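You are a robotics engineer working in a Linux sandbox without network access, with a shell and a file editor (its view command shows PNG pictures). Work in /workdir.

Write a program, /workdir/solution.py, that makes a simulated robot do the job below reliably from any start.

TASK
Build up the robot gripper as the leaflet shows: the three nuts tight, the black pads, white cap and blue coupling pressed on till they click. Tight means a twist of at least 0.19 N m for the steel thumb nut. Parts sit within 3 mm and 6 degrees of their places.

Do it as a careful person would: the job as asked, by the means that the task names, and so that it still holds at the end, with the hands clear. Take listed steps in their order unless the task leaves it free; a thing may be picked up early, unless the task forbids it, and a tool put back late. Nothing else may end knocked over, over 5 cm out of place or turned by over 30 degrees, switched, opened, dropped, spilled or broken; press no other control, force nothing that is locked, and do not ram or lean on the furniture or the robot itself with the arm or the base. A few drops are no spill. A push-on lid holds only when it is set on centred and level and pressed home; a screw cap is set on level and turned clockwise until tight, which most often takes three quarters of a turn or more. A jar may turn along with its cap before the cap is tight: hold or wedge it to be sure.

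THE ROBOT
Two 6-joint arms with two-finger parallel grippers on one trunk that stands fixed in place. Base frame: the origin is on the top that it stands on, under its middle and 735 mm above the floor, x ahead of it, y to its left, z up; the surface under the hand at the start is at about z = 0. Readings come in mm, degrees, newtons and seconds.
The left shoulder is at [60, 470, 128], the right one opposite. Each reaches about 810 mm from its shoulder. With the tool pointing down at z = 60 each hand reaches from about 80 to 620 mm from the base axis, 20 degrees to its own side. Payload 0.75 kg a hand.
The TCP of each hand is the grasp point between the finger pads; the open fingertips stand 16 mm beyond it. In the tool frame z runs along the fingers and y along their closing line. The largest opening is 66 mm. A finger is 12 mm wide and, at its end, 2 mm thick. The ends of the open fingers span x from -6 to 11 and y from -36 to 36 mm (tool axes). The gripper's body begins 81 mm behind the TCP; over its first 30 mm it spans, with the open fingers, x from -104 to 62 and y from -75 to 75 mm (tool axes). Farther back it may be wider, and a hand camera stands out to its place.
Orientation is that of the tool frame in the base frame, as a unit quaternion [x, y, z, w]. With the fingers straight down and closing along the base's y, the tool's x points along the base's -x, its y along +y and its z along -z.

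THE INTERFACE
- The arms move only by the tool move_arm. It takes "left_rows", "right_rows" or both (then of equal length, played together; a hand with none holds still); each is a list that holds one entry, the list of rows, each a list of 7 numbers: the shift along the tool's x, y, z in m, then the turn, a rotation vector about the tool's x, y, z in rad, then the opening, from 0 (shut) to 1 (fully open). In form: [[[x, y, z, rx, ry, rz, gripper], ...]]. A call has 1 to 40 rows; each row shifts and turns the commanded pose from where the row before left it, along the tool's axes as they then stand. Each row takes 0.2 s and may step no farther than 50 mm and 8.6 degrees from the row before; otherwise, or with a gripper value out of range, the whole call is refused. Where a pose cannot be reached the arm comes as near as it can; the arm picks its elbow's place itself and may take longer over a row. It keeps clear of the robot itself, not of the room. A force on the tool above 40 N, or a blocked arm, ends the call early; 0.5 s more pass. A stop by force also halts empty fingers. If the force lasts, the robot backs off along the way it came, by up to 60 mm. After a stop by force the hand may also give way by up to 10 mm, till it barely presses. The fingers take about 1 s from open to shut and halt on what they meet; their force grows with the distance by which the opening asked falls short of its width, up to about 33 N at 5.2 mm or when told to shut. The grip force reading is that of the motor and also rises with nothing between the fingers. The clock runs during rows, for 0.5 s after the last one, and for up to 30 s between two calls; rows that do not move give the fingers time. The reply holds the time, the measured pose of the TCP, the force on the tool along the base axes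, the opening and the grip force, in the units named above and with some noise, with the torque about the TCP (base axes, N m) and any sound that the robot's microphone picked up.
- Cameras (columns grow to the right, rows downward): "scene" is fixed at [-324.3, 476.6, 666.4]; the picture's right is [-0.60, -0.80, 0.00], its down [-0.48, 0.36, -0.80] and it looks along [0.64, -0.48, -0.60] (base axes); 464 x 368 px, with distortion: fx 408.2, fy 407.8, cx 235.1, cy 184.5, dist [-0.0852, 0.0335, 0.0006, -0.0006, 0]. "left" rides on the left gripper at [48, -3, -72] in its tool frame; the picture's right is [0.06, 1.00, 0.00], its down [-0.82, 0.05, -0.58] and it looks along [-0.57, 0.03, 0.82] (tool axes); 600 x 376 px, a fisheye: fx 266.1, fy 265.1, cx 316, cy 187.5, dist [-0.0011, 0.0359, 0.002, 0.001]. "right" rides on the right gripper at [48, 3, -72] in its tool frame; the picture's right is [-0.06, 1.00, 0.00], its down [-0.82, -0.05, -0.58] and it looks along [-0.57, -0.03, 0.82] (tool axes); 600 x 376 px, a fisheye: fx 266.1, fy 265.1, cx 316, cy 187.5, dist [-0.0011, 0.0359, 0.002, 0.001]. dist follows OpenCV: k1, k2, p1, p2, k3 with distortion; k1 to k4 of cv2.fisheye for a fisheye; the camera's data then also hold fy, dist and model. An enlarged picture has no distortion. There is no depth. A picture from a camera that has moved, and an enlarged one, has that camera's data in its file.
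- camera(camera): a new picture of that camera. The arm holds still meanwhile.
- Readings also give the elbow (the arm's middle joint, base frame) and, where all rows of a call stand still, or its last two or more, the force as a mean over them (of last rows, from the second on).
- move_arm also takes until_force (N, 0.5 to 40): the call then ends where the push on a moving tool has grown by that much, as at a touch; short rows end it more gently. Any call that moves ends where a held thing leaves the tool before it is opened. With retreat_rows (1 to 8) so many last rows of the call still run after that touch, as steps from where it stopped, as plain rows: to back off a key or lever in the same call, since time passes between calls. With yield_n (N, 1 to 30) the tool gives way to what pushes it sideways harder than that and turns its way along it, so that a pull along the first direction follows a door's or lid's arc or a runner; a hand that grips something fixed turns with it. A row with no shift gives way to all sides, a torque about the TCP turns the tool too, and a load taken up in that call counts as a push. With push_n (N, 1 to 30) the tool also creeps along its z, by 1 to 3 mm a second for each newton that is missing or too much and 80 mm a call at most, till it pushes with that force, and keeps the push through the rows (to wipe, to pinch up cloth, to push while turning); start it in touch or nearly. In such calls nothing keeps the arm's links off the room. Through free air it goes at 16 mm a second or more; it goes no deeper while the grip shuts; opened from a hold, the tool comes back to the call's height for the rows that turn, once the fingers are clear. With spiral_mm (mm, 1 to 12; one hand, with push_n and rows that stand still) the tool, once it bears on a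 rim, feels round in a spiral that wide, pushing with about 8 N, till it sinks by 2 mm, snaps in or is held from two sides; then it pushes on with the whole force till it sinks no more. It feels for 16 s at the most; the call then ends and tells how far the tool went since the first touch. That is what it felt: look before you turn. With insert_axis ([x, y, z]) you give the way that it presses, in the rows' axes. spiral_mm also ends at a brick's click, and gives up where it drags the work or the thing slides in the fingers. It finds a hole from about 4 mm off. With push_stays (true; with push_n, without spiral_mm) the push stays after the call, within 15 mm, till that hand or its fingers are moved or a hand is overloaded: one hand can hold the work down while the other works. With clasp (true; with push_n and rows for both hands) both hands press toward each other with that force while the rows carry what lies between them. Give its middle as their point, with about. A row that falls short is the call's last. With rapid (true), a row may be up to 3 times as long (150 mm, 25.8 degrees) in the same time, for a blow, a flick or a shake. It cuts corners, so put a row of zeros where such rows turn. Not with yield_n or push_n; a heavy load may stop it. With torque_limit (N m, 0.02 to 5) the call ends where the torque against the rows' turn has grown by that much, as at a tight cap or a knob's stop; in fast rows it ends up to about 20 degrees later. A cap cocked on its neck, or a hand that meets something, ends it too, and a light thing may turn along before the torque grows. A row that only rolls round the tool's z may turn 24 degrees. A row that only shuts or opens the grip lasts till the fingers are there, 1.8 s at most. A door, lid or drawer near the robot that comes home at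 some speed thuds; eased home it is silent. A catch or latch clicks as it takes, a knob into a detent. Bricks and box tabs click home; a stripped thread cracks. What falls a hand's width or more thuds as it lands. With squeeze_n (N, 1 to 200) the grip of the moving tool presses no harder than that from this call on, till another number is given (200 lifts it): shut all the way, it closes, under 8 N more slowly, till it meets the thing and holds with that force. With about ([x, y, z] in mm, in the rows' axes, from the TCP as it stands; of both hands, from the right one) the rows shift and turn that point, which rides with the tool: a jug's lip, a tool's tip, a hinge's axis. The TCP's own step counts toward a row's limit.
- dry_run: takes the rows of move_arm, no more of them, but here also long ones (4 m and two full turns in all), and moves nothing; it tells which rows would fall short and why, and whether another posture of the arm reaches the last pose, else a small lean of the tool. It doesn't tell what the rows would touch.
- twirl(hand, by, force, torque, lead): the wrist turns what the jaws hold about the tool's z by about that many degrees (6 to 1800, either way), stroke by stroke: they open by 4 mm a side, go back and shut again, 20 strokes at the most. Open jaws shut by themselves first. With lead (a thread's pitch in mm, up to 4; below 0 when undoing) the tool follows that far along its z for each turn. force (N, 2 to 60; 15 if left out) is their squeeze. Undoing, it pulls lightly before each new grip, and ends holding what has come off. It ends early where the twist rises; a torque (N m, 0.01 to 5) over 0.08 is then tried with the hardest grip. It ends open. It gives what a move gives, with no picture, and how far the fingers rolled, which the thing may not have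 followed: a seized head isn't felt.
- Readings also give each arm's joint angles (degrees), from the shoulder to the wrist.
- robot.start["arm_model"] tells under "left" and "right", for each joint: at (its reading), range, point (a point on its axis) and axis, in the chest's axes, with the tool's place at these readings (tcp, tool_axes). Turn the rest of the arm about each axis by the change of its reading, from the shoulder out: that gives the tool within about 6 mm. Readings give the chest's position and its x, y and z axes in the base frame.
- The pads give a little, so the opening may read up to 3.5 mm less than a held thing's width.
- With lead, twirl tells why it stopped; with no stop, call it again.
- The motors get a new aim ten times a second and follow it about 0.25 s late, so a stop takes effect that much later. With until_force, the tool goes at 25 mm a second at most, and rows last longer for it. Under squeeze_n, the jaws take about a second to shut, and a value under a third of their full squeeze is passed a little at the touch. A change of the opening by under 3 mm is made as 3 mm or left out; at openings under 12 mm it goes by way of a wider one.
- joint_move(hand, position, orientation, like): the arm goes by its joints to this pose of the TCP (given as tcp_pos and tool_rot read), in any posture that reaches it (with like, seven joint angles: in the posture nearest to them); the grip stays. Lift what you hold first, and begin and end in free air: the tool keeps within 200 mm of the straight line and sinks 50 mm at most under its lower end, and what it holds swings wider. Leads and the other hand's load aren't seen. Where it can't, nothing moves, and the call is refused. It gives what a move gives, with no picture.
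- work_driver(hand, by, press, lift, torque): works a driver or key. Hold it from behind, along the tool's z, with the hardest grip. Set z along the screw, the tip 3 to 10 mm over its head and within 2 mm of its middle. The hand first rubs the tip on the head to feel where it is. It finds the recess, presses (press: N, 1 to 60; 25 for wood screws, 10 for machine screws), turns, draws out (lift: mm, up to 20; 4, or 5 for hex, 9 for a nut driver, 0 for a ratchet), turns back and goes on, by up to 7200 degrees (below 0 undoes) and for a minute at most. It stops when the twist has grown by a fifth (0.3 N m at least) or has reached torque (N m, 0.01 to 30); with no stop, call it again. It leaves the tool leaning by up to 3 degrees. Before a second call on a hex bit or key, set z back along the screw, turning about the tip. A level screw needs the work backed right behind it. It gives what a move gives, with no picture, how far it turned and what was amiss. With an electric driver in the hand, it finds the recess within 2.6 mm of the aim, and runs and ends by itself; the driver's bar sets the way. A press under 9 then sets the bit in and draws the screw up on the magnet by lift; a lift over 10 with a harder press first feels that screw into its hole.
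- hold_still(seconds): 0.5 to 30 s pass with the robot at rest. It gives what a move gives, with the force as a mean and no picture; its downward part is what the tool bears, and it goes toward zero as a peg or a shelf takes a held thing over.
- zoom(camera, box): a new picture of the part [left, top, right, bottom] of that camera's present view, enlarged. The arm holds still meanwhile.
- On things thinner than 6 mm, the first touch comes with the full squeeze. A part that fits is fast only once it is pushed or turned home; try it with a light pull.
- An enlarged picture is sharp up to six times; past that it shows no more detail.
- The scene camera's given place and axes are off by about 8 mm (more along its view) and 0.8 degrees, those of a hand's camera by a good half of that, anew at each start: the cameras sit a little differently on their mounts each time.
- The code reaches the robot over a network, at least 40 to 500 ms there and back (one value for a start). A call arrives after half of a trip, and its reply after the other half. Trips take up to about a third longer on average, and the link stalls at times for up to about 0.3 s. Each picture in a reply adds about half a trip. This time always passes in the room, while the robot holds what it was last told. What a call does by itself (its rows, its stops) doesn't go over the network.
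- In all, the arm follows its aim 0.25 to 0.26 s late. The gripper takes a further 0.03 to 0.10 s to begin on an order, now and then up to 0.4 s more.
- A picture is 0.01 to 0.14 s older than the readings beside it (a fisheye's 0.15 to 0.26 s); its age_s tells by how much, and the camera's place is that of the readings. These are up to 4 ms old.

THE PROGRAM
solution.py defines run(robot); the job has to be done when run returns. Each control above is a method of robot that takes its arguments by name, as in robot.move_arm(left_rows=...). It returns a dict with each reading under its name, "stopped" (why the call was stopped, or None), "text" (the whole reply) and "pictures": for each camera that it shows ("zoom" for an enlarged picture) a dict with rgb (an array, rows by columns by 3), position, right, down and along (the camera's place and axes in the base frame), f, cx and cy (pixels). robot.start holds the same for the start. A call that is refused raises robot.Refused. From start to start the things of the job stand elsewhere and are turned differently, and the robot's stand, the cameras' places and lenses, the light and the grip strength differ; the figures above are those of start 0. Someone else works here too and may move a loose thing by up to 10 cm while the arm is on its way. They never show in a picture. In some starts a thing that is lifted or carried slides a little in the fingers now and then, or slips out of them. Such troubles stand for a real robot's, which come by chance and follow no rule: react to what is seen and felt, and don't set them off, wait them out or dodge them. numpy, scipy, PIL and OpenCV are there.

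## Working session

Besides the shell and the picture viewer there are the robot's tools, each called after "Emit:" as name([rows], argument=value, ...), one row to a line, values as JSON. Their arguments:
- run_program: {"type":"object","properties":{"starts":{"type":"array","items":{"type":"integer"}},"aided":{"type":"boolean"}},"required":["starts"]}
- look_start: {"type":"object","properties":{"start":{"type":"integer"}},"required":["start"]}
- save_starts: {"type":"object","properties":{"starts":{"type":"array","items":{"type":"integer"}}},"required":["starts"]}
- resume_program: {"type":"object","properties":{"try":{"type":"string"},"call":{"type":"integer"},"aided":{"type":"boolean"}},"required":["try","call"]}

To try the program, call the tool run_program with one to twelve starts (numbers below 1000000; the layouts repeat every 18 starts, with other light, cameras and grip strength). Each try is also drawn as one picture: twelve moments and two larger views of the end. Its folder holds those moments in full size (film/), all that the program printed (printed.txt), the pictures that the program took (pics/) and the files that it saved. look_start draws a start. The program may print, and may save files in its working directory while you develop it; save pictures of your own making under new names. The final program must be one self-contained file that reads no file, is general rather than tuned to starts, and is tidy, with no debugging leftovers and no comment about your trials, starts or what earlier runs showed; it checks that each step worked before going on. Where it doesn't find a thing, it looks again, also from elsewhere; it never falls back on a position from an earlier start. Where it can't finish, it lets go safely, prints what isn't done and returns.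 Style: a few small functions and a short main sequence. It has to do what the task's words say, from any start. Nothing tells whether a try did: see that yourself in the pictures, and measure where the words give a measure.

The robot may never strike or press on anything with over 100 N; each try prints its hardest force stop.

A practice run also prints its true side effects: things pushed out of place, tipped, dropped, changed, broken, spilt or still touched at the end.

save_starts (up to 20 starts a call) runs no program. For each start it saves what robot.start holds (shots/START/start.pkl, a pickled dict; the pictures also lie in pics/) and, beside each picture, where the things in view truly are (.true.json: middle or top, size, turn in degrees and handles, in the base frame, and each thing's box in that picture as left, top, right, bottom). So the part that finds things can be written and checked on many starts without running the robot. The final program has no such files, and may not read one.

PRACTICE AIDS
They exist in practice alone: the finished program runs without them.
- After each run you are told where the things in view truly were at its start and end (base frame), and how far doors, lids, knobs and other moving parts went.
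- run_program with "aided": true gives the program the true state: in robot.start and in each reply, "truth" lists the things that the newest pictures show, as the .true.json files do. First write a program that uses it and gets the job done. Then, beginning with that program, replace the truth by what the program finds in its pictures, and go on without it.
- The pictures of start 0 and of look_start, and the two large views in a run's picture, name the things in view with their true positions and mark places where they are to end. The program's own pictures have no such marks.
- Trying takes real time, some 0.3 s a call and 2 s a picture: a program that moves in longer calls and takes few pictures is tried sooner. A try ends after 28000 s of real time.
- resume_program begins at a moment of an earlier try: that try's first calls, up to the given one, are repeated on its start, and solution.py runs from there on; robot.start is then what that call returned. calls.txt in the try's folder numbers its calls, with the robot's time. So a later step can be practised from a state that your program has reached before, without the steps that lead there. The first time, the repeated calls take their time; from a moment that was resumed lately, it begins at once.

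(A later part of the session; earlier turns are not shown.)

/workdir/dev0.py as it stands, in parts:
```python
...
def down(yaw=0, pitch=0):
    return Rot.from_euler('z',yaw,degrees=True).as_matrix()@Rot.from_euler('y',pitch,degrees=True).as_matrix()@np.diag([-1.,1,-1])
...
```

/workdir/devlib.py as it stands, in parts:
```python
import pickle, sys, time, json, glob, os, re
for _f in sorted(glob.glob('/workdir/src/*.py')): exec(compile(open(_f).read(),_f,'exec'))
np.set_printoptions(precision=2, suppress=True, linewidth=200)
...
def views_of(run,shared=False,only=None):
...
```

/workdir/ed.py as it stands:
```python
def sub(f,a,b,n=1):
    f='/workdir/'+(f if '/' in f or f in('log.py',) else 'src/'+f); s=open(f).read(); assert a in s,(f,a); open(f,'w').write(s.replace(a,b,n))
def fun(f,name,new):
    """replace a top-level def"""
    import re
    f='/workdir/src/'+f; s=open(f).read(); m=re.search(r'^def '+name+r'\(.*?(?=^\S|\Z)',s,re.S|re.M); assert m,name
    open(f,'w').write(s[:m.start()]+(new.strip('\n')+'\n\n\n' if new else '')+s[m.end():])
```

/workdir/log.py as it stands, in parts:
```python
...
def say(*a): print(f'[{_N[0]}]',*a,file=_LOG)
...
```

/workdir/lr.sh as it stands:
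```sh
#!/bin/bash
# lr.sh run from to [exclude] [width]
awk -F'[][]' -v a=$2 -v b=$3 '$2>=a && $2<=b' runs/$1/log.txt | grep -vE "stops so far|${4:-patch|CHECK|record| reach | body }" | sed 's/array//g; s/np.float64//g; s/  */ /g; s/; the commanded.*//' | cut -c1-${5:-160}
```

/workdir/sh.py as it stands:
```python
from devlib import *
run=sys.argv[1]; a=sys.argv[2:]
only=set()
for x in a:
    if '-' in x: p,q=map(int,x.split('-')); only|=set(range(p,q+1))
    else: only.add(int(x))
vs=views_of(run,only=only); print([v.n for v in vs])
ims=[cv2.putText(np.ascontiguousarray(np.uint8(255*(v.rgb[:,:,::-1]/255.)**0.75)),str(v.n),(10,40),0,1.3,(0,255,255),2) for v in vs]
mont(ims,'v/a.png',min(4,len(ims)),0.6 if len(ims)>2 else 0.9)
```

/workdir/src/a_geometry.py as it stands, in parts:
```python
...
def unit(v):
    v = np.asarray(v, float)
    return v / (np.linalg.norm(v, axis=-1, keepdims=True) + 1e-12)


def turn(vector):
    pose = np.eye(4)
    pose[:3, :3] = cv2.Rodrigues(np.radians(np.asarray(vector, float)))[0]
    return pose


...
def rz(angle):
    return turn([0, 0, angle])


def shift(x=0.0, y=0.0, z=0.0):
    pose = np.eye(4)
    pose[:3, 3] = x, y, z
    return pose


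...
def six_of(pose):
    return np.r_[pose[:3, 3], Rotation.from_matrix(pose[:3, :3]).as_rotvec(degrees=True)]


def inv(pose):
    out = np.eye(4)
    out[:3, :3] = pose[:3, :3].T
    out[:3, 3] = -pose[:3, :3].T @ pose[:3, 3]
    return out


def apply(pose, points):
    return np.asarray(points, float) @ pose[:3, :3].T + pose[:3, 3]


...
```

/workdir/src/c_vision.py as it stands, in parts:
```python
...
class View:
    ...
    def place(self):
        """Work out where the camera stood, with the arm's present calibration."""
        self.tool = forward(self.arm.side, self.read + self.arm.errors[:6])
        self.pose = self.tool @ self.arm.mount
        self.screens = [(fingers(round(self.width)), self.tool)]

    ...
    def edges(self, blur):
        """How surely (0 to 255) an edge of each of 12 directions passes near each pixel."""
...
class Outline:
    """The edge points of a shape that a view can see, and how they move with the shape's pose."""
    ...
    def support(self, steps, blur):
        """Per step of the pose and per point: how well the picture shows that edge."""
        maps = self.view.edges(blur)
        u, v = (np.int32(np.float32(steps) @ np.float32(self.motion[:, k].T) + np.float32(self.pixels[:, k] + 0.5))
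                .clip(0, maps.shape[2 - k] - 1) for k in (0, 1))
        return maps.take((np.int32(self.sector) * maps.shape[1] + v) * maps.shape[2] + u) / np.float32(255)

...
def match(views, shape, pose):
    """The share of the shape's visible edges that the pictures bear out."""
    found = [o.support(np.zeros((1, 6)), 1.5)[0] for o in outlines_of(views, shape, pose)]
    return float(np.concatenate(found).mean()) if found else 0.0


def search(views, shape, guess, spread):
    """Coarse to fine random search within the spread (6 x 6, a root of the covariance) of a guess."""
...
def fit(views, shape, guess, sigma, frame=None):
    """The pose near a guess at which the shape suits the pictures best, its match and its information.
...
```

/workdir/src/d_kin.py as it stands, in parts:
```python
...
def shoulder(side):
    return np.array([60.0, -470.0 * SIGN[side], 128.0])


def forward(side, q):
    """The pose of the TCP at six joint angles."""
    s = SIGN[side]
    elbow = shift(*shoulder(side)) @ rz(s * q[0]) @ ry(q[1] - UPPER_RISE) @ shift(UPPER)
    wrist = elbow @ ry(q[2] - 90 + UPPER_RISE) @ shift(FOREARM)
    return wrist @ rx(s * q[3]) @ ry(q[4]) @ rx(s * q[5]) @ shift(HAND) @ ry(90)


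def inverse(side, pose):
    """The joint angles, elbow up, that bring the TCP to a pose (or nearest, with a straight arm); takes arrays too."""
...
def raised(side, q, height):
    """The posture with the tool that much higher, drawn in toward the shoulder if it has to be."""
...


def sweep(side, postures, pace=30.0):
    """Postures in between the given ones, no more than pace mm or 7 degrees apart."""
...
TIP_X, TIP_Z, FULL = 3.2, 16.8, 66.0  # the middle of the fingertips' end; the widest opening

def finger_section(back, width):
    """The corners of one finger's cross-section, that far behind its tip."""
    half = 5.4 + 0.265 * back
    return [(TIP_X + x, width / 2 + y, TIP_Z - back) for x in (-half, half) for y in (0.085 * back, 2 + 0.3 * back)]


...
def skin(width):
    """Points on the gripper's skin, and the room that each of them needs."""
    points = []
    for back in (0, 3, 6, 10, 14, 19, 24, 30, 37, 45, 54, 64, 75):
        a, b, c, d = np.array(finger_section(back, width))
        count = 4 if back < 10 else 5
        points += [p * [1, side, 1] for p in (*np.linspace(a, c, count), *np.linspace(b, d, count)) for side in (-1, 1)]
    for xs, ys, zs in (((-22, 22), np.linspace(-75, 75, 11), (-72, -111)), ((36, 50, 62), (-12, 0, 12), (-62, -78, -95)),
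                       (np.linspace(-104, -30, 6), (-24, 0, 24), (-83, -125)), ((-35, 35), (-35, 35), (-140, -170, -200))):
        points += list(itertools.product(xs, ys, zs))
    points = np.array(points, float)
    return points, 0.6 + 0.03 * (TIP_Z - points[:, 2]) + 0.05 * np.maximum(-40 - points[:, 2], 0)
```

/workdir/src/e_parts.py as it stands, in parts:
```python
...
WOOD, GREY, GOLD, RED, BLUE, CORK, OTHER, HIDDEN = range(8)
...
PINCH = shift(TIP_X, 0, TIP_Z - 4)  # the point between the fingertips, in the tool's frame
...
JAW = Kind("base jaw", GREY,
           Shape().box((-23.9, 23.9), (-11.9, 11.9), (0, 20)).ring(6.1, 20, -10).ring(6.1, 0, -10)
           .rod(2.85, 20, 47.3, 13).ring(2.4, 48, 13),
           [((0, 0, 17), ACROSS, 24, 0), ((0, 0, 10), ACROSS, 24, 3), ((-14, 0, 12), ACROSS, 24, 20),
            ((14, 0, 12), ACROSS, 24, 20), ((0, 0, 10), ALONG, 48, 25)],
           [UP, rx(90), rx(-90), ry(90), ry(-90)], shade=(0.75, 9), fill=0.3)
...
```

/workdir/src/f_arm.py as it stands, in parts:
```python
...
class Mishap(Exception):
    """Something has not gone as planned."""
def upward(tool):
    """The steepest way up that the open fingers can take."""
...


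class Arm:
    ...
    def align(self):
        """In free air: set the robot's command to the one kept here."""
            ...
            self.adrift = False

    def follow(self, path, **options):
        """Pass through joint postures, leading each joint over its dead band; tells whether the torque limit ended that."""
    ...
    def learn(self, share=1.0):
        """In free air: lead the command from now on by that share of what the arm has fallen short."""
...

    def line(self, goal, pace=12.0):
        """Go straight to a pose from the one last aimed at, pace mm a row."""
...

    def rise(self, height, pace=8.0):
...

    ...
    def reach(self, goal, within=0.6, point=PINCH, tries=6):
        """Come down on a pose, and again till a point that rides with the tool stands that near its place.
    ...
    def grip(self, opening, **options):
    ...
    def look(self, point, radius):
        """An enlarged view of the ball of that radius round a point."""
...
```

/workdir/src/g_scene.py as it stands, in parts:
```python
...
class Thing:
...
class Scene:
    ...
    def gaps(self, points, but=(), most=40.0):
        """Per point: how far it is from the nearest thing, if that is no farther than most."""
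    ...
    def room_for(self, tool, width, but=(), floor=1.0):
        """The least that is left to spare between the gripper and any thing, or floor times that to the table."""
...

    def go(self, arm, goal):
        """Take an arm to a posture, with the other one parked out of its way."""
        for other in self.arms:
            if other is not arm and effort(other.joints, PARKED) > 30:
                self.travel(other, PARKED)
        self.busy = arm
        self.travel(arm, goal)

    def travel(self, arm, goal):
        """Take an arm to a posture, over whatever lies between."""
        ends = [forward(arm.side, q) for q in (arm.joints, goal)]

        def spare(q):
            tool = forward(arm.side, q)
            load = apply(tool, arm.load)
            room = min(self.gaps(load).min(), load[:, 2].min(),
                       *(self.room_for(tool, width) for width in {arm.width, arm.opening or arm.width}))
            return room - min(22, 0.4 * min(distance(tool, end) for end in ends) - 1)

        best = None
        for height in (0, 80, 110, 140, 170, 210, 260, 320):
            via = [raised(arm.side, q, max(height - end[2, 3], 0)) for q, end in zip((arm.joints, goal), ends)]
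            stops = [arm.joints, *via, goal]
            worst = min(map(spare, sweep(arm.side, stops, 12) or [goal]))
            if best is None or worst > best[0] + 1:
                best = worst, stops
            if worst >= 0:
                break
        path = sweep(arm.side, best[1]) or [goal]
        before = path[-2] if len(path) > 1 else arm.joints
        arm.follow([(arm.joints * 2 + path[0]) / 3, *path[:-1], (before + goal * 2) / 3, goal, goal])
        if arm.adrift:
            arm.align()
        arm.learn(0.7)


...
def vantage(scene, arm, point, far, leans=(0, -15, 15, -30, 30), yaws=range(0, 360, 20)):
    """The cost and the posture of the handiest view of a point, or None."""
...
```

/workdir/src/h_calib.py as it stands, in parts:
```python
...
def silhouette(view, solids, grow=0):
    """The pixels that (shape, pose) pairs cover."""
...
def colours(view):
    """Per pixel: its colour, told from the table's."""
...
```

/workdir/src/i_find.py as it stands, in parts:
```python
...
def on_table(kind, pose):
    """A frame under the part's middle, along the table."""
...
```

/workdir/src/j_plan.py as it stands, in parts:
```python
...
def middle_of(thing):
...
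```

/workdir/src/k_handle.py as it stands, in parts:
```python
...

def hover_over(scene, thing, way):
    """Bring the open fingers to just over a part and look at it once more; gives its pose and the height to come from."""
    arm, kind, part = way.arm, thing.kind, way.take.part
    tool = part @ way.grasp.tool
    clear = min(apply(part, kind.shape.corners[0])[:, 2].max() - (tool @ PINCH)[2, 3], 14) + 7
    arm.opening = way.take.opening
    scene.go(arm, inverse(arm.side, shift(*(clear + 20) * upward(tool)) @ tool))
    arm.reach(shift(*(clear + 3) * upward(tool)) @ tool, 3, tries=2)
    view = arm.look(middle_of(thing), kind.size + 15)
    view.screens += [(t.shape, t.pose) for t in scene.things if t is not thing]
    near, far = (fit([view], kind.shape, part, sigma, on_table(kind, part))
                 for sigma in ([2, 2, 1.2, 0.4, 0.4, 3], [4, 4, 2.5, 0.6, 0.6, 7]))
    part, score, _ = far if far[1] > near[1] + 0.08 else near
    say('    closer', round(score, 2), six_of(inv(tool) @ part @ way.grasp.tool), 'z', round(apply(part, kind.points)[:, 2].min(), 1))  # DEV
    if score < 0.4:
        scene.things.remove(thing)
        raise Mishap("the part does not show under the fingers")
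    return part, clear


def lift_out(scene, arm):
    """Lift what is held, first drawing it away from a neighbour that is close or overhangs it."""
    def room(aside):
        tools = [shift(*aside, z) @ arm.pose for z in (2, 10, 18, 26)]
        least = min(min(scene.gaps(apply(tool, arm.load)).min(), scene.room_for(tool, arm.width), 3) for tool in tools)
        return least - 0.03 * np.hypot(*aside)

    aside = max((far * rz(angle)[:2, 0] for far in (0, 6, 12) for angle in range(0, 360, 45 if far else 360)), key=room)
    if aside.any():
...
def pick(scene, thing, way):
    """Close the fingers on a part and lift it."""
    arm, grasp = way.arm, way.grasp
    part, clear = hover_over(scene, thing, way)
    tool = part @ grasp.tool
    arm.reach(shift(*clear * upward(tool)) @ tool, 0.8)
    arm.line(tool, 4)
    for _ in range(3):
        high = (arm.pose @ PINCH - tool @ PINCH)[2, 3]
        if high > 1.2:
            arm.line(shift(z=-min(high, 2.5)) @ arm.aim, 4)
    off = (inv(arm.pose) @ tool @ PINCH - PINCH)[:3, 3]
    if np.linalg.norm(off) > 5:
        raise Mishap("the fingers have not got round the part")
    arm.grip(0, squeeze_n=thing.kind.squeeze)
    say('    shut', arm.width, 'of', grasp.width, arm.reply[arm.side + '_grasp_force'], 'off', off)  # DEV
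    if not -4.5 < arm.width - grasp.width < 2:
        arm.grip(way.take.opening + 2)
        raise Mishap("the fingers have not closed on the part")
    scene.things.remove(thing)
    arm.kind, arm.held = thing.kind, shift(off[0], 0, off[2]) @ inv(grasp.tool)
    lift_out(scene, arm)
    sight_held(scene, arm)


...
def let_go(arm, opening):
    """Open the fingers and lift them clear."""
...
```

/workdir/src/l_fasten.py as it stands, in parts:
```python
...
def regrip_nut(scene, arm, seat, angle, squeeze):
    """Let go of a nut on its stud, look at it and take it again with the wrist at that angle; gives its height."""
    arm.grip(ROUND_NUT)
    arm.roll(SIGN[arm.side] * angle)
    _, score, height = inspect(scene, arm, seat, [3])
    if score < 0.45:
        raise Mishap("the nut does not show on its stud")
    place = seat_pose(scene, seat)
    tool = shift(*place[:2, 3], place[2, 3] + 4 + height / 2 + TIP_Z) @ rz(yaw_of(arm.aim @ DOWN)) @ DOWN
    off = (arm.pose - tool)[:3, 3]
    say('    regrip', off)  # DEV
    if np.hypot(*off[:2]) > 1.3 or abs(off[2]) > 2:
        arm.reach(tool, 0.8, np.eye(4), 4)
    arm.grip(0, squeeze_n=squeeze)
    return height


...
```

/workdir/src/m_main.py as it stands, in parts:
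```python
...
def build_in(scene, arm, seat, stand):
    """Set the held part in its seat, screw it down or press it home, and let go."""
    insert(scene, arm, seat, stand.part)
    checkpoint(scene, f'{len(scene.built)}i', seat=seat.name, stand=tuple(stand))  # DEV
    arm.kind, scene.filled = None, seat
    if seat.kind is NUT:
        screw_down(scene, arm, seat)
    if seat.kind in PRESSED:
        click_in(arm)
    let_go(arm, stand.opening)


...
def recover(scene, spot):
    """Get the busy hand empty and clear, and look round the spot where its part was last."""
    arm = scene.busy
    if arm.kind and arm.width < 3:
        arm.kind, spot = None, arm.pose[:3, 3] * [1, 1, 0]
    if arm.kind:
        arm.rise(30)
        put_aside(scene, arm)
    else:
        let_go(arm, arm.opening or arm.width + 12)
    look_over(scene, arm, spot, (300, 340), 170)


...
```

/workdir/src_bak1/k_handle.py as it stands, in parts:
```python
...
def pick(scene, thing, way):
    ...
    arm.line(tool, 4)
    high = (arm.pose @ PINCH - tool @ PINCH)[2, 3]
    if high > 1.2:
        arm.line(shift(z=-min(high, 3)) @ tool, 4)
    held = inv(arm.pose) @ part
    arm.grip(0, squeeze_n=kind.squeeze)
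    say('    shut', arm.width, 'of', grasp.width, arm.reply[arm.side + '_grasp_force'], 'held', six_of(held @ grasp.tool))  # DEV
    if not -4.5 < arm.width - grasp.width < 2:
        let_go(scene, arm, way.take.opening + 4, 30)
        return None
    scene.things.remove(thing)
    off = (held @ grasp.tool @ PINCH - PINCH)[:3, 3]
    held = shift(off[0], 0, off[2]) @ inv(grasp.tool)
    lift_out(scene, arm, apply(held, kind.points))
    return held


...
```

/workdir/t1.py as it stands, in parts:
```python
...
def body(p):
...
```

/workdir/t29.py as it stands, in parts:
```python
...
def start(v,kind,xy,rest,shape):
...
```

View /workdir/v/a.png

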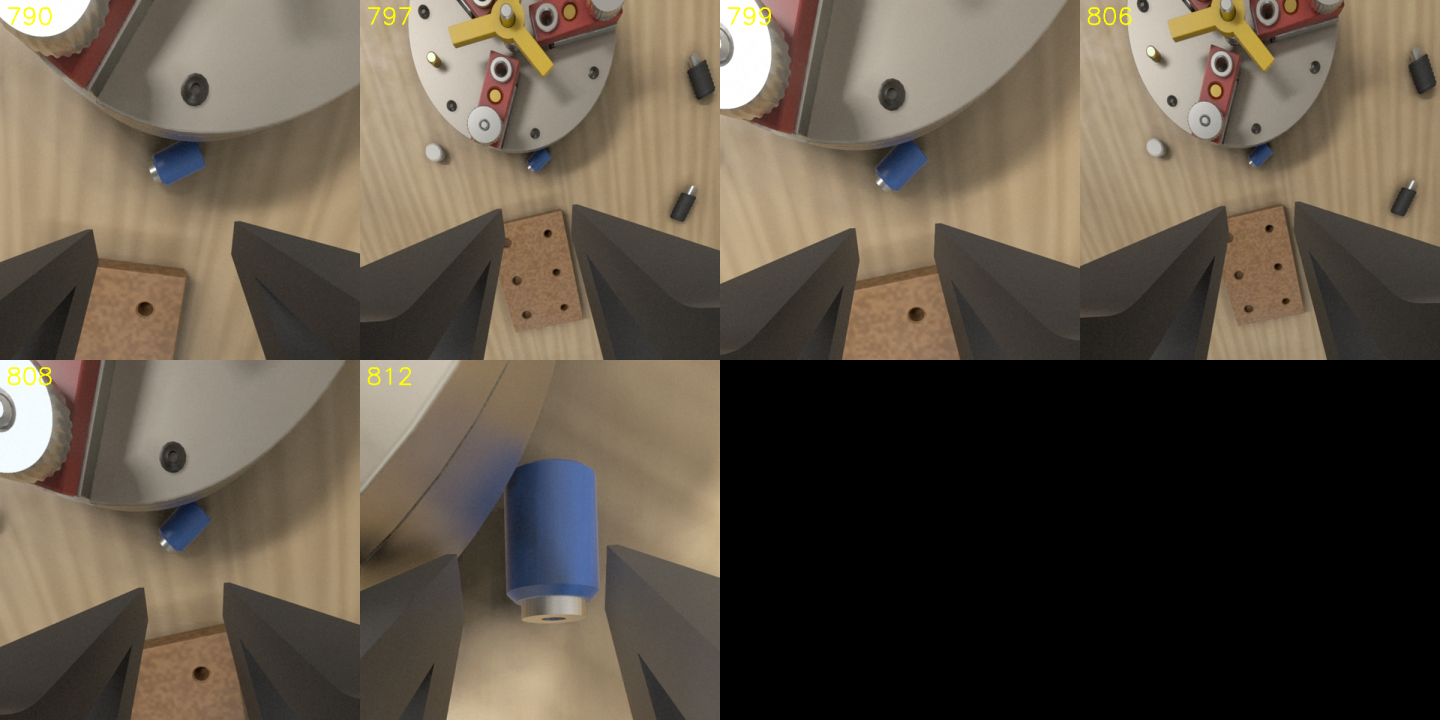

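```bash
cd /workdir && cp -r src src_bak4 && cat ed.py && cat > e1.py <<'E'
from ed import *
# gripper's real section
sub('d_kin','''def finger_section(back, width):
    """The corners of one finger's cross-section, that far behind its tip."""
    half = 5.4 + 0.265 * back
    return [(TIP_X + x, width / 2 + y, TIP_Z - back) for x in (-half, half) for y in (0.085 * back, 2 + 0.3 * back)]
''','''def finger_section(back, width, flares=(0.265, 0.265)):
    """The corners of one finger's cross-section, that far behind its tip."""
    xs = (-5.4 - flares[0] * back, 5.4 + flares[1] * back)
    return [(TIP_X + x, width / 2 + y, TIP_Z - back) for x in xs for y in (0.085 * back, 2 + 0.3 * back)]
''')
sub('d_kin','np.array(finger_section(back, width))','np.array(finger_section(back, width, (0.36, 0.2)))')
# arm
fun('f_arm','rise','''    def rise(self, far, up):
        self.line(shift(*far * up) @ self.aim, 8)
''')
fun('f_arm','reach','''    def reach(self, goal, within=0.6, point=PINCH, tries=6, up=None):
        """Come down on a pose, and again till a point that rides with the tool stands that near its place.

        The tool rights itself a little on the way down, so that every joint ends up on the same side of its dead band."""
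        out = unit((goal[:3, 3] - shoulder(self.side)) * [1, 1, 0])
        lean = np.cross(-goal[:3, 2], 1.7 * np.cross([0, 0, 1], out) - 1.4 * out)
        pivot, up = shift(*(goal @ point)[:3, 3]), upward(goal) if up is None else up
        path = [inverse(self.side, shift(*far * up) @ pivot @ turn(share * lean) @ inv(pivot) @ goal)
                for far, share in ((14, 0.3), (26, 1), (26, 1), (18, 0.65), (10, 0.3), (4.5, 0.1), (1.2, 0), (0, 0))]
        lead, off = self.lead, np.zeros(3)
        for attempt in range(tries):
            self.follow((sweep(self.side, [self.aimed, path[1]], 15) if attempt == 0 else path[:2]) + path[2:])
            before, off = off, (self.pose @ point - goal @ point)[:3, 3]
            say('      reach', off, round(np.linalg.norm(six_of(inv(goal) @ self.pose)[3:]), 2))  # DEV
            if np.hypot(*off[:2]) < within * (1 + 0.1 * attempt) and abs(off[2]) < 1.2 + within:
                break
            if np.linalg.norm(before) > 5 and off @ before > 0.7 * before @ before:
                self.lead = lead
                self.follow([self.joints])
                raise Mishap("something holds the hand back")
            self.learn(1.0 if np.hypot(*off[:2]) > 1.8 else 0.6)
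''')
fun('g_scene','travel','''    def travel(self, arm, goal):
        """Take an arm to a posture: up, over whatever lies between, and down."""
        def room(q):
            tool = forward(arm.side, q)
            load = apply(tool, arm.load)
            return min(self.gaps(load).min(), load[:, 2].min(),
                       *(self.room_for(tool, width) for width in {arm.width, arm.opening or arm.width}))

        best = None
        for height in (0, 80, 110, 140, 170, 210, 260, 320):
            rises = [max(height - forward(arm.side, q)[2, 3], 0) for q in (arm.joints, goal)]
            via = [raised(arm.side, q, rise) for q, rise in zip((arm.joints, goal), rises)]
            across = via[:1] + sweep(arm.side, via, 12)
            gone = 12 * np.arange(len(across))
            needs = np.minimum(0.4 * np.minimum(rises[0] + gone, rises[1] + gone[::-1]) - 1, 22)
            worst = min(room(q) - need for q, need in zip(across, needs))
            if best is None or worst > best[0] + 1:
                best = worst, via
            if worst >= 0:
                break
        path = sweep(arm.side, [arm.joints, *best[1], goal]) or [goal]
        before = path[-2] if len(path) > 1 else arm.joints
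        arm.follow([(arm.joints * 2 + path[0]) / 3, *path[:-1], (before + goal * 2) / 3, goal, goal])
        if arm.adrift:
            arm.align()
        arm.learn(0.7)
''')
sub('g_scene','''    def go(self, arm, goal):''','''    def way_up(self, tool, width):
        """The way up from a pose, along the open fingers' faces, that leaves them the most room."""
        def room(angle):
            up = apply(turn(angle * tool[:3, 1]), upward(tool))
            rooms = [min(self.room_for(shift(*far * up) @ tool, width), far / 4) for far in (12, 24, 38, 54, 70)]
            return sum(rooms) + 3 * min(rooms) - 0.25 * abs(angle)

        return apply(turn(max((0, 18, -18, 36, -36), key=room) * tool[:3, 1]), upward(tool))

    def go(self, arm, goal):''')
fun('k_handle','hover_over','''def hover_over(scene, thing, way):
    """Bring the open fingers to just over a part and look at it once more; gives its pose and the way back from it."""
    arm, kind, part = way.arm, thing.kind, way.take.part
    tool = part @ way.grasp.tool
    up = scene.way_up(tool, way.take.opening)
    clear = (min(apply(part, kind.shape.corners[0])[:, 2].max() - (tool @ PINCH)[2, 3], 14) + 7) / up[2]
    arm.opening = way.take.opening
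    scene.go(arm, inverse(arm.side, shift(*(clear + 26) * up) @ tool))
    arm.reach(shift(*(clear + 3) * up) @ tool, 3, tries=2, up=up)
    view = arm.look(middle_of(thing), kind.size + 15)
    view.screens += [(t.shape, t.pose) for t in scene.things if t is not thing]
    near, far = (fit([view], kind.shape, part, sigma, on_table(kind, part))
                 for sigma in ([2, 2, 1.2, 0.4, 0.4, 3], [4, 4, 2.5, 0.6, 0.6, 7]))
    part, score, _ = far if far[1] > near[1] + 0.08 else near
    say('    closer', round(score, 2), six_of(inv(tool) @ part @ way.grasp.tool), 'z', round(apply(part, kind.points)[:, 2].min(), 1), 'up', up)  # DEV
    if score < 0.4:
        scene.things.remove(thing)
        raise Mishap("the part does not show under the fingers")
    return part, clear * up
''')
sub('k_handle','''    part, clear = hover_over(scene, thing, way)
    tool = part @ grasp.tool
    arm.reach(shift(*clear * upward(tool)) @ tool, 0.8)''','''    part, back = hover_over(scene, thing, way)
    tool = part @ grasp.tool
    arm.reach(shift(*back) @ tool, 0.8, up=unit(back))''')
sub('k_handle','''    def room(aside):
        tools = [shift(*aside, z) @ arm.pose for z in (2, 10, 18, 26)]
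        least = min(min(scene.gaps(apply(tool, arm.load)).min(), scene.room_for(tool, arm.width), 3) for tool in tools)
        return least - 0.03 * np.hypot(*aside)
''','''    def room(aside):
        tools = {z: shift(*aside, z) @ arm.pose for z in (2, 10, 18, 26, 42, 58, 74)}
        rooms = [min(scene.gaps(apply(tool, arm.load)).min(), scene.room_for(tool, arm.width)) - z / 15
                 for z, tool in tools.items()]
        return min(*rooms, 2) - 0.03 * np.hypot(*aside)
''')
fun('k_handle','let_go','''def let_go(scene, arm, opening):
    """Open the fingers and lift them clear."""
    arm.kind = None
    arm.grip(opening)
    arm.rise(30, scene.way_up(arm.pose, opening))
''')
import re,glob
for f in glob.glob('src/*.py'):
    s=open(f).read(); t=s.replace('let_go(arm,','let_go(scene, arm,').replace('arm.rise(30)','arm.rise(30, upward(arm.aim))')
    if s!=t: open(f,'w').write(t)
sub('l_fasten','place[2, 3] + 4 + height / 2 + TIP_Z','place[2, 3] + 6.5 + 0.6 * max(height, 0) + TIP_Z')
E
python3 e1.py && grep -n "rise(" src/*.py
```

```text
def sub(f,a,b,n=1):
    f='/workdir/'+(f if '/' in f or f in('log.py',) else 'src/'+f); s=open(f).read(); assert a in s,(f,a); open(f,'w').write(s.replace(a,b,n))
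def fun(f,name,new):
    """replace a top-level def"""
    import re
    f='/workdir/src/'+f; s=open(f).read(); m=re.search(r'^def '+name+r'\(.*?(?=^\S|\Z)',s,re.S|re.M); assert m,name
    open(f,'w').write(s[:m.start()]+(new.strip('\n')+'\n\n\n' if new else '')+s[m.end():])Traceback (most recent call last):
  File "/workdir/e1.py", line 3, in <module>
    sub('d_kin','''def finger_section(back, width):
    ~~~^^^^^^^^^^^^^^^^^^^^^^^^^^^^^^^^^^^^^^^^^^^^
        """The corners of one finger's cross-section, that far behind its tip."""
        ^^^^^^^^^^^^^^^^^^^^^^^^^^^^^^^^^^^^^^^^^^^^^^^^^^^^^^^^^^^^^^^^^^^^^^^^^
    ...<5 lines>...
        return [(TIP_X + x, width / 2 + y, TIP_Z - back) for x in xs for y in (0.085 * back, 2 + 0.3 * back)]
        ^^^^^^^^^^^^^^^^^^^^^^^^^^^^^^^^^^^^^^^^^^^^^^^^^^^^^^^^^^^^^^^^^^^^^^^^^^^^^^^^^^^^^^^^^^^^^^^^^^^^^
    ''')
    ^^^^
  File "/workdir/ed.py", line 2, in sub
    f='/workdir/'+(f if '/' in f or f in('log.py',) else 'src/'+f); s=open(f).read(); assert a in s,(f,a); open(f,'w').write(s.replace(a,b,n))
                                                                      ~~~~^^^
FileNotFoundError: [Errno 2] No such file or directory: '/workdir/src/d_kin'
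```

```bash
cd /workdir && cat > ed.py <<'E'
import re
def _p(f):
    f=f if f.endswith('.py') else f+'.py'
    return '/workdir/'+(f if '/' in f or f in('log.py',) else 'src/'+f)
def sub(f,a,b,n=1):
    f=_p(f); s=open(f).read(); assert a in s,(f,a); open(f,'w').write(s.replace(a,b,n))
def fun(f,name,new):
    """replace a top-level def or a method"""
    f=_p(f); s=open(f).read(); m=re.search(r'^def '+name+r'\(.*?(?=^\S|\Z)',s,re.S|re.M)
    if m: s=s[:m.start()]+(new.strip('\n')+'\n\n\n' if new else '')+s[m.end():]
    else:
        m=re.search(r'^    def '+name+r'\(.*?\n(?=\n+ {0,4}\S|\n*\Z)',s,re.S|re.M); assert m,name
        s=s[:m.start()]+(new.strip('\n')+'\n' if new else '')+s[m.end()+(not new):]
    open(f,'w').write(s)
E
python3 e1.py && grep -n "rise(" src/*.py && diff <(cat src_bak4/f_arm.py) src/f_arm.py
```

```text
src/f_arm.py:112:    def rise(self, far, up):
src/k_handle.py:90:    arm.rise(30, scene.way_up(arm.pose, opening))
src/l_fasten.py:76:    arm.rise(30, upward(arm.aim))
src/m_main.py:77:        arm.rise(30, upward(arm.aim))
112,113c112,113
<     def rise(self, height, pace=8.0):
<         self.line(shift(*height * upward(self.aim)) @ self.aim, pace)
---
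>     def rise(self, far, up):
>         self.line(shift(*far * up) @ self.aim, 8)
133c133
<     def reach(self, goal, within=0.6, point=PINCH, tries=6):
---
>     def reach(self, goal, within=0.6, point=PINCH, tries=6, up=None):
139,141c139,142
<         pivot = shift(*(goal @ point)[:3, 3])
<         path = [inverse(self.side, shift(*height * upward(goal)) @ pivot @ turn(share * lean) @ inv(pivot) @ goal)
<                 for height, share in ((14, 0.3), (26, 1), (26, 1), (18, 0.65), (10, 0.3), (4.5, 0.1), (1.2, 0), (0, 0))]
---
>         pivot, up = shift(*(goal @ point)[:3, 3]), upward(goal) if up is None else up
>         path = [inverse(self.side, shift(*far * up) @ pivot @ turn(share * lean) @ inv(pivot) @ goal)
>                 for far, share in ((14, 0.3), (26, 1), (26, 1), (18, 0.65), (10, 0.3), (4.5, 0.1), (1.2, 0), (0, 0))]
>         lead, off = self.lead, np.zeros(3)
144c145
<             off = (self.pose @ point - goal @ point)[:3, 3]
---
>             before, off = off, (self.pose @ point - goal @ point)[:3, 3]
147a149,152
>             if np.linalg.norm(before) > 5 and off @ before > 0.7 * before @ before:
>                 self.lead = lead
>                 self.follow([self.joints])
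>                 raise Mishap("something holds the hand back")
```

```bash
cd /workdir && cat > t38.py <<'E'
import re,glob,numpy as np
for f in sorted(glob.glob('runs/028_*/log.txt')):
    prev=None; big=0
    for l in open(f):
        m=re.match(r'\[(\d+)\]\s+reach \[(.*?)\]',l)
        if not m: continue
        n=int(m[1]); off=np.array(m[2].split(),float)
        big+=np.linalg.norm(off)>5
        if prev and prev[0]==n-1 and np.linalg.norm(prev[1])>4 and off@prev[1]>0.5*prev[1]@prev[1]: print(f,n,prev[1],off)
        prev=n,off
    print(f,big)
E
python3 t38.py; ./lr.sh 028_start1 105 130 "CHECK|body|record" 150; python3 sh.py 028_start1 124-175
```

```text
runs/028_start0/log.txt 561 [-0.12  1.56  6.68] [0.36 0.78 4.06]
runs/028_start0/log.txt 5
runs/028_start1/log.txt 1
runs/028_start11/log.txt 6
runs/028_start13/log.txt 2
runs/028_start16/log.txt 1430 [0.12 1.73 6.98] [0.32 1.71 3.3 ]
runs/028_start16/log.txt 2
runs/028_start2/log.txt 783 [15.78 -6.54  8.22] [15.89 -8.53  6.41]
runs/028_start2/log.txt 786 [14.05 -9.94 -2.49] [ 13.62 -10.44  -2.04]
runs/028_start2/log.txt 787 [ 13.62 -10.44  -2.04] [ 13.67 -10.29  -2.08]
runs/028_start2/log.txt 788 [ 13.67 -10.29  -2.08] [ 13.63 -10.28  -1.76]
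runs/028_start2/log.txt 789 [ 13.63 -10.28  -1.76] [ 13.65 -10.26  -1.79]
runs/028_start2/log.txt 790 [ 13.65 -10.26  -1.79] [ 13.3  -10.07   1.54]
runs/028_start2/log.txt 15
runs/028_start4/log.txt 3
runs/028_start5/log.txt 497 [-0.05 -0.7  12.7 ] [ 0.15 -0.9   6.4 ]
runs/028_start5/log.txt 636 [0.7  1.22 8.18] [-0.2   1.92  4.7 ]
runs/028_start5/log.txt 5
runs/028_start6/log.txt 5
runs/028_start7/log.txt 2
runs/028_start8/log.txt 578 [0.23 0.85 4.3 ] [-0.04  0.95  3.18]
runs/028_start8/log.txt 4
runs/028_start9/log.txt 137 [ 1.43  0.38 -4.03] [-0.15  1.9  -2.99]
runs/028_start9/log.txt 4
[105] held [(([-0.34, 0.06, 0.07, 0.24, 1.29, -0.22]), 0.79), (([-0.14, -0.09, -0.9 , 0.52, 1.09, -0.11]), 0.8)]
[106] off [-0.27 -0.55 3.51 0.5 -1.26 0.45]
[107] lower 9.0 [-0.12 -0.7 9.51 0.49 -1.24] [0.3, -0.5, 1.4] False
[108] lower 5.0 [ 0.5 -0.43 6.22 0.49 -1.43] [0.4, 0.0, 8.2] False
[109] lower -1.5 [ 0.07 -0.1 -0.48 0.48 -1.29] [-1.1, 1.6, 5.8] False
[112] inspect [-0.29 0.21 -1.08 0.43 -1.31 0.09] 0.81 0.94 19
[112] == base jaw base jaw 1 left 49 [193.45 92.88 22.63]
[114] patch 114 [226. 181.] 1228 red finger 0.89 0.35 ((0.76), 0.58, 1.0)
[114] patch 114 [194. 92.] 1548 base jaw 0.8 1.0 ((0.95), 1.35, 1.0)
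[114] seen 0.92 [194.27 91.49 22.35] left cost 49 g27 w24 take 3 tilt 0 open 12 put 19 tilt 0 open 12
[116] reach [0.71 0.21 1.05] 0.43
[117] closer 0.84 [-0.16 -0.2 -0.16 -0.01 0.33 0.17] z -1.3
[118] reach [ 0.49 -0.06 1.31] 0.29
[120] shut 23.5 of 24 32.4 off [0.21 0.78 1.19]
[122] held [(([-0.35, -0. , 0.21, -0.17, 0.37, -0.13]), 0.76), (([-0.43, 0.03, 0.57, -0.2 , 0.41, -0.17]), 0.74)]
[123] STOP move_arm stopped in row 27 (left hand): the held thing left the tool
[123] MISHAP stopped in row 27 (left hand): the held thing left the tool
[128] patch 128 [320. 198.] 1116 red finger 0.9 0.28 ((0.73), 0.5, 1.0)
[128] patch 128 [414. -17.] 443 brass dowel 0.79 0.74 ((0.96), 0.92, 1.0)
[128] patch 128 [377. 19.] 2210 base jaw 0.47 None ((0.98), 1.05, 0.84)
[128] patch 128 [289. 83.] 186 brass dowel 0.64 1.0 ((0.91), 1.05, 1.0)
[128] patch 128 [230. 184.] 1598 red finger 0.88 0.63 ((0.71), 0.62, 1.0)
[128] patch 128 [ 310. -154.] 782 black pad 0.67 0.64 ((0.88), 0.51, 0.93)
[128] patch 128 [ 258. -131.] 153 brass dowel 0.68 0.89 ((0.94), 0.89, 1.0)
[128] patch 128 [ 323. -141.] 46 black pad 0.56 0.85 ((0.89), 0.53, 1.0)
[128] == base jaw base jaw 1 left 53 [ 77.73 255.27 21.76]
[130] patch 130 [148. 295.] 1042 red finger 0.88 0.54 ((0.67), 0.61, 1.0)
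[130] patch 130 [ 79. 254.] 1550 base jaw 0.86 1.0 ((0.94), 1.44, 1.0)
[130] seen 0.98 [ 78.8 253.38 21.19] left cost 53 g27 w24 take 8 tilt 8 open 12 put 18 tilt 8 open 12
[128, 130, 133, 138, 141, 142, 147, 148, 155, 157, 159, 161, 163, 165, 167, 169, 171, 173, 175]
```

View /workdir/v/a.png

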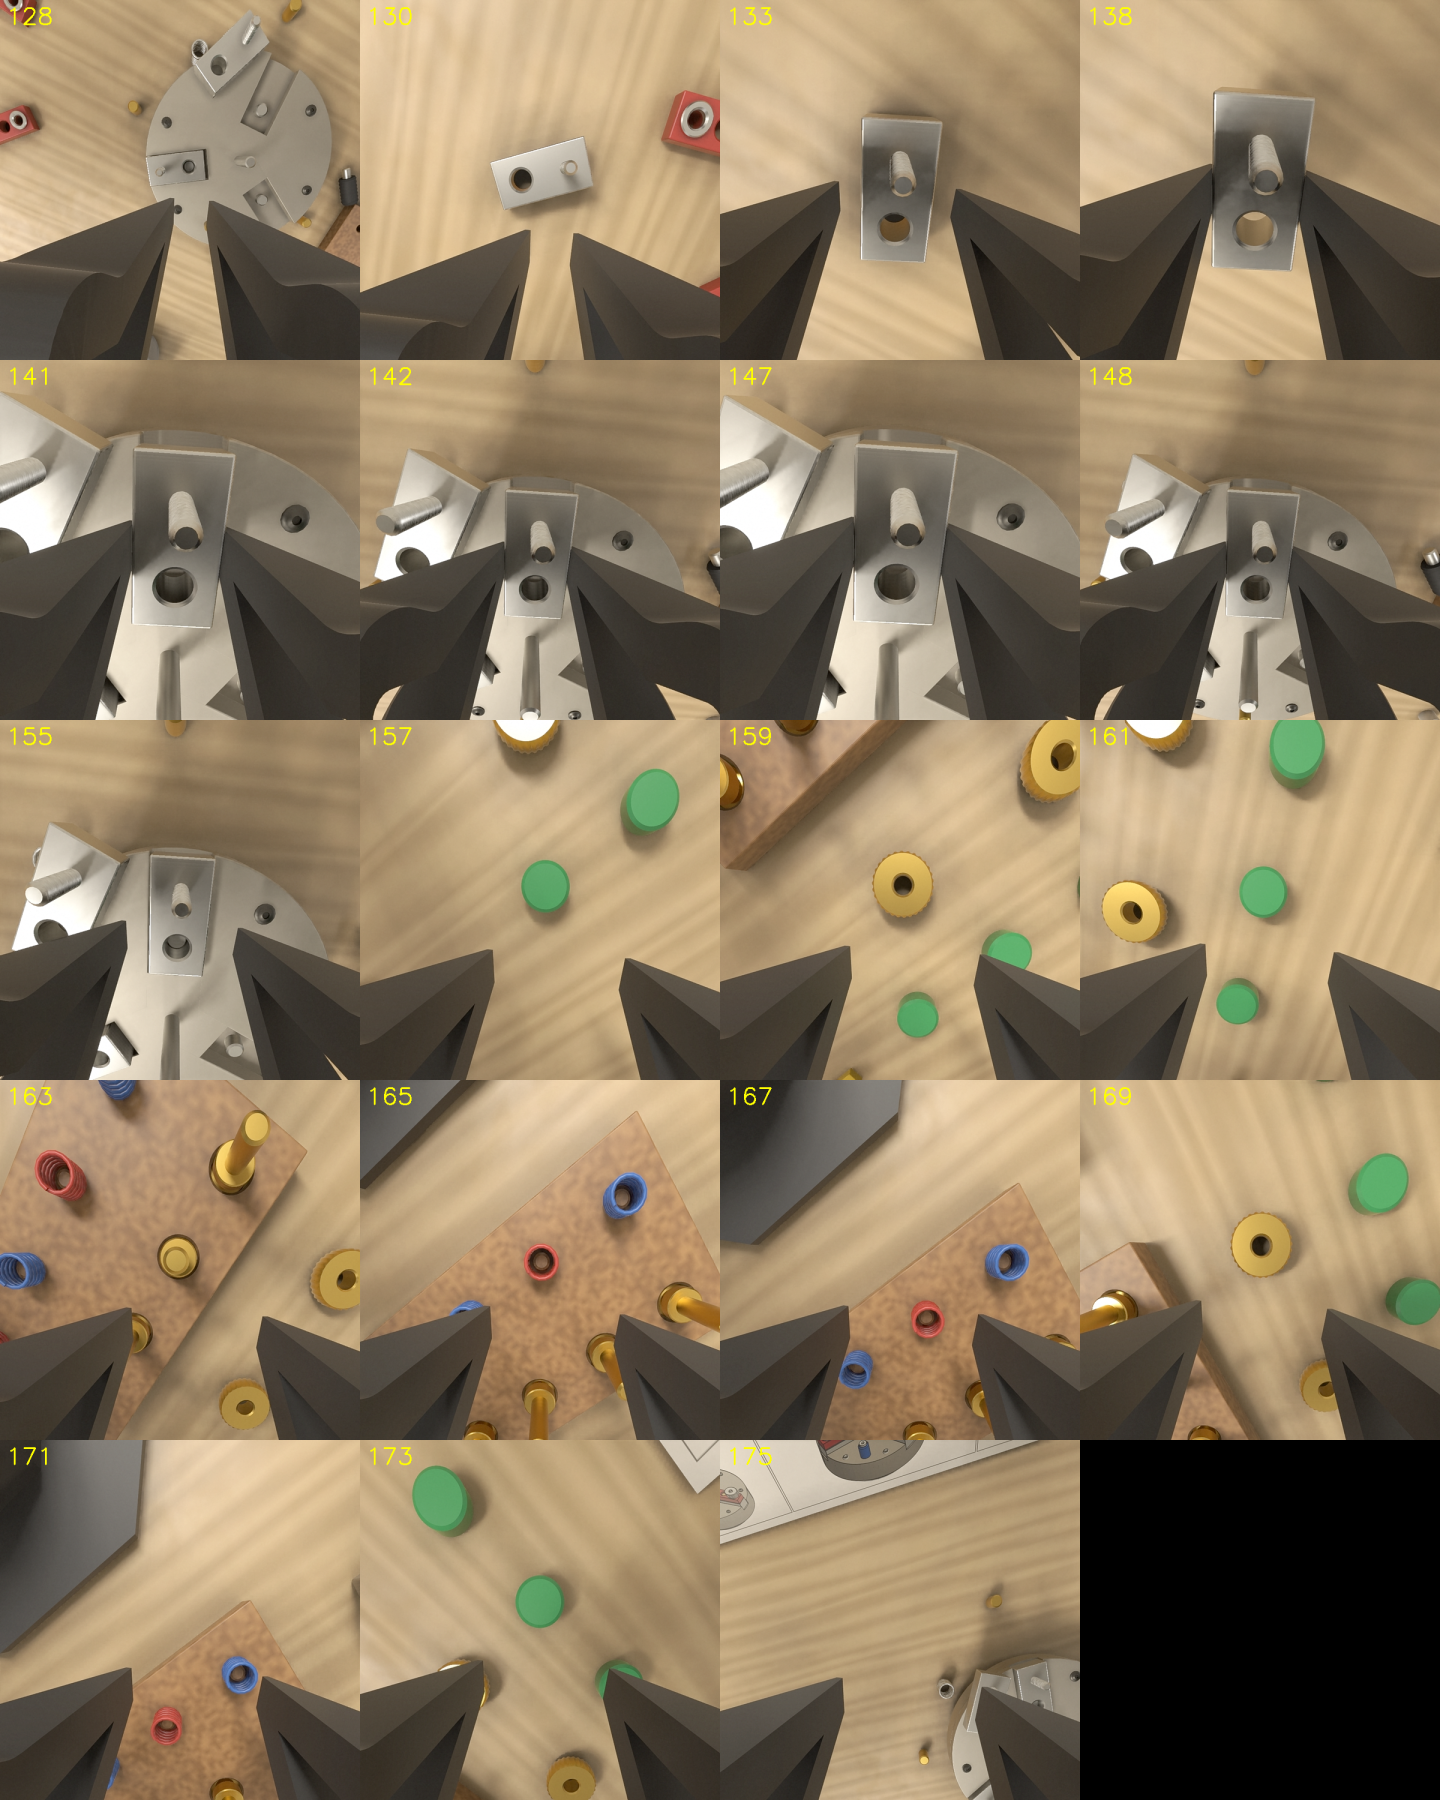

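```bash
cd /workdir && cat > e2.py <<'E'
from ed import *
sub('f_arm','self.learn(1.0 if np.hypot(*off[:2]) > 1.8 else 0.6)','self.learn(1.0 if np.linalg.norm(off * [1, 1, 0.5]) > 1.8 else 0.6)')
open('src/i_strays.py','w').write('''# ---------------------------------------------------------------- finding a part that has fallen on something

def colour_share(view, kind, pose):
    """How much of a part at that pose shows its colour."""
    shown = colours(view)[silhouette(view, [(kind.shape, pose)]) & (colours(view) != HIDDEN)]
    return (shown == kind.colour).sum() / max(len(shown), 1)


def strike_out(view, thing):
    """Take a thing's own edges out of a view."""
    outline, maps = Outline(view, thing.shape, thing.pose), view.edges(0)
    for pixel, sector in zip(outline.pixels.astype(int).tolist(), outline.sector):
        for near in range(-1, 2):
            cv2.circle(maps[(sector + near) % 12], pixel, 6, 0, -1)
    view.cache = {key: value for key, value in view.cache.items() if key == ("edges", 0) or not isinstance(key, tuple)}


def rough_strays(view, kind, middle):
    """The likeliest few poses of a part that lies at about the height of a point, and within 100 mm of it."""
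    steps = np.array([(x, y, 0) for x in range(-10, 11, 2) for y in range(-10, 11, 2)], float)
    spots = [middle + (x, y, 0) for x in range(-88, 89, 22) for y in range(-88, 89, 22) if np.hypot(x, y) < 100]
    tries = []
    for spot, rest in itertools.product(spots, kind.rests):
        for yaw in range(0, kind.period if abs(rest[2, 2]) > 0.9 else 360, 15):
            pose = shift(*spot) @ rz(yaw) @ rest
            outline = Outline(view, kind.shape, pose)
            if len(outline.points) > 0.25 * len(outline.seen):
                score = outline.support(np.c_[steps @ pose[:3, :3], 0 * steps], 3).mean(1)
                tries.append((score.max(), shift(*steps[score.argmax()]) @ pose))
    tries = sorted(tries, key=lambda t: -t[0])[:150]
    tries = sorted(((score * min(colour_share(view, kind, pose), kind.fill), pose) for score, pose in tries), key=lambda t: -t[0])
    return [pose for score, pose in tries[:10] if score]


def stray_on(host, views, kind):
    """A part that lies on a fixed thing, however tilted, as these views show it; or None."""
    middle = np.r_[host.pose[:2, 3], apply(host.pose, host.shape.corners[0])[:, 2].max() + 8]
    found = [(0.0, None)]
    for view in views:
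        strike_out(view, host)
    for view in views:
        for pose in rough_strays(view, kind, middle):
            centre = (pose @ kind.middle)[:3, 3]
            frame = shift(*centre) @ turn(np.degrees(np.cross([0, 0, 1], unit(view.pose[:3, 3] - centre))))
            pose = fit(views, kind.shape, pose, [1.5, 1.5, 12, 12, 12, 6], frame)[0]
            pose, score, _ = fit(views, kind.shape, pose, [1, 1, 2, 5, 5, 2], shift(*(pose @ kind.middle)[:3, 3]))
            sunk = host.shape.gaps((inv(host.pose) @ pose @ kind.middle)[None, :3, 3])[0] < 0
            fill = np.mean([colour_share(other, kind, pose) for other in views])
            say('    stray', round(score, 2), round(fill, 2), sunk, (pose @ kind.middle)[:3, 3], pose[2, :3])  # DEV
            found.append((0.0 if sunk else score * min(1.0, fill / kind.fill), pose))
    score, pose = max(found, key=lambda t: t[0])
    return Thing(kind.shape, pose, kind, True) if score > 0.45 else None


def look_on(scene, host, kind):
    """Look from two sides for a part on a fixed thing, and note it; tells whether there is one."""
    arm, views, spot = scene.busy, [], host.pose[:3, 3]
    arm.opening = FULL
    for leans in ((-16, -8), (22, 12), (0,)):
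        way = len(views) < 2 and vantage(scene, arm, spot, 240, leans)
        if way:
            scene.go(arm, way[1])
            views.append(arm.look(spot, 105))
            seen = fit(views[-1:], host.shape, host.pose, [3, 3, 2, 0.6, 0.6, 1])[0]
            views[-1].pose = host.pose @ inv(seen) @ views[-1].pose
    stray = stray_on(host, views, kind)
    scene.things += [stray] if stray else []
    return bool(stray)


''')
E
python3 e2.py; cat > t39.py <<'E'
from t34 import *
scene=load('028_start1',1)
vs=views_of('028_start1',only={128,155})
for v in vs:
    seen=fit([v],scene.body.shape,scene.body.pose,[3,3,2,.6,.6,1])[0]; v.pose=scene.body.pose@inv(seen)@v.pose
t=time.time(); s=stray_on(scene.body,vs,JAW); print(time.time()-t)
E
python3 t39.py
```

```text
    stray 0.71 0.93 False [343.4   18.24  82.41] [ 0.03 -0.01  1.  ]
    stray 0.0 0.0 False [210.82  20.38  78.3 ] [-0.99 -0.03 -0.16]
    stray 0.56 0.19 False [209.82 -16.47  84.63] [-0.92  0.39  0.01]
    stray 0.56 0.94 False [344.23  18.33  81.87] [0.01 0.03 1.  ]
    stray 0.49 0.72 False [203.31 -18.16  54.26] [-0.18  0.98  0.01]
    stray 0.51 0.21 False [207.39 -17.13  67.7 ] [ 0.09 -1.    0.01]
    stray 0.54 0.85 False [347.39  28.4   78.08] [ 0.99 -0.1   0.07]
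    stray 0.57 0.17 False [210.9  -16.21  91.02] [ 0.92 -0.38  0.01]
    stray 0.14 0.5 True [221.13 -40.77  50.6 ] [ 0.13 -0.05  0.99]
    stray 0.04 0.5 False [222.67 -38.22  59.1 ] [-0.12 -0.12  0.99]
    stray 0.06 0.99 True [274.96   9.69  51.87] [ 0.97 -0.25 -0.03]
    stray 0.26 0.9 False [323.83   1.94 110.82] [ 0.39 -0.91 -0.14]
    stray 0.12 1.0 False [283.     7.09  79.49] [0.19 0.98 0.01]
    stray 0.53 0.9 False [333.09   6.23  80.32] [ 0.99  0.08 -0.08]
    stray 0.08 1.0 True [265.79  12.36  60.45] [-0.99 -0.14 -0.09]
    stray 0.27 1.0 False [266.96 -45.02  72.23] [ 0.97 -0.25 -0.02]
    stray 0.66 0.95 False [343.38  18.83  77.32] [0.02 0.02 1.  ]
    stray 0.34 0.81 False [344.71  31.74  48.9 ] [ 0.98  0.19 -0.  ]
    stray 0.13 0.77 False [311.24  23.13  80.65] [-0.09 -0.98 -0.17]
    stray 0.31 0.93 False [319.53  20.96  62.38] [ 1.   -0.08  0.  ]
26.17862105369568
```

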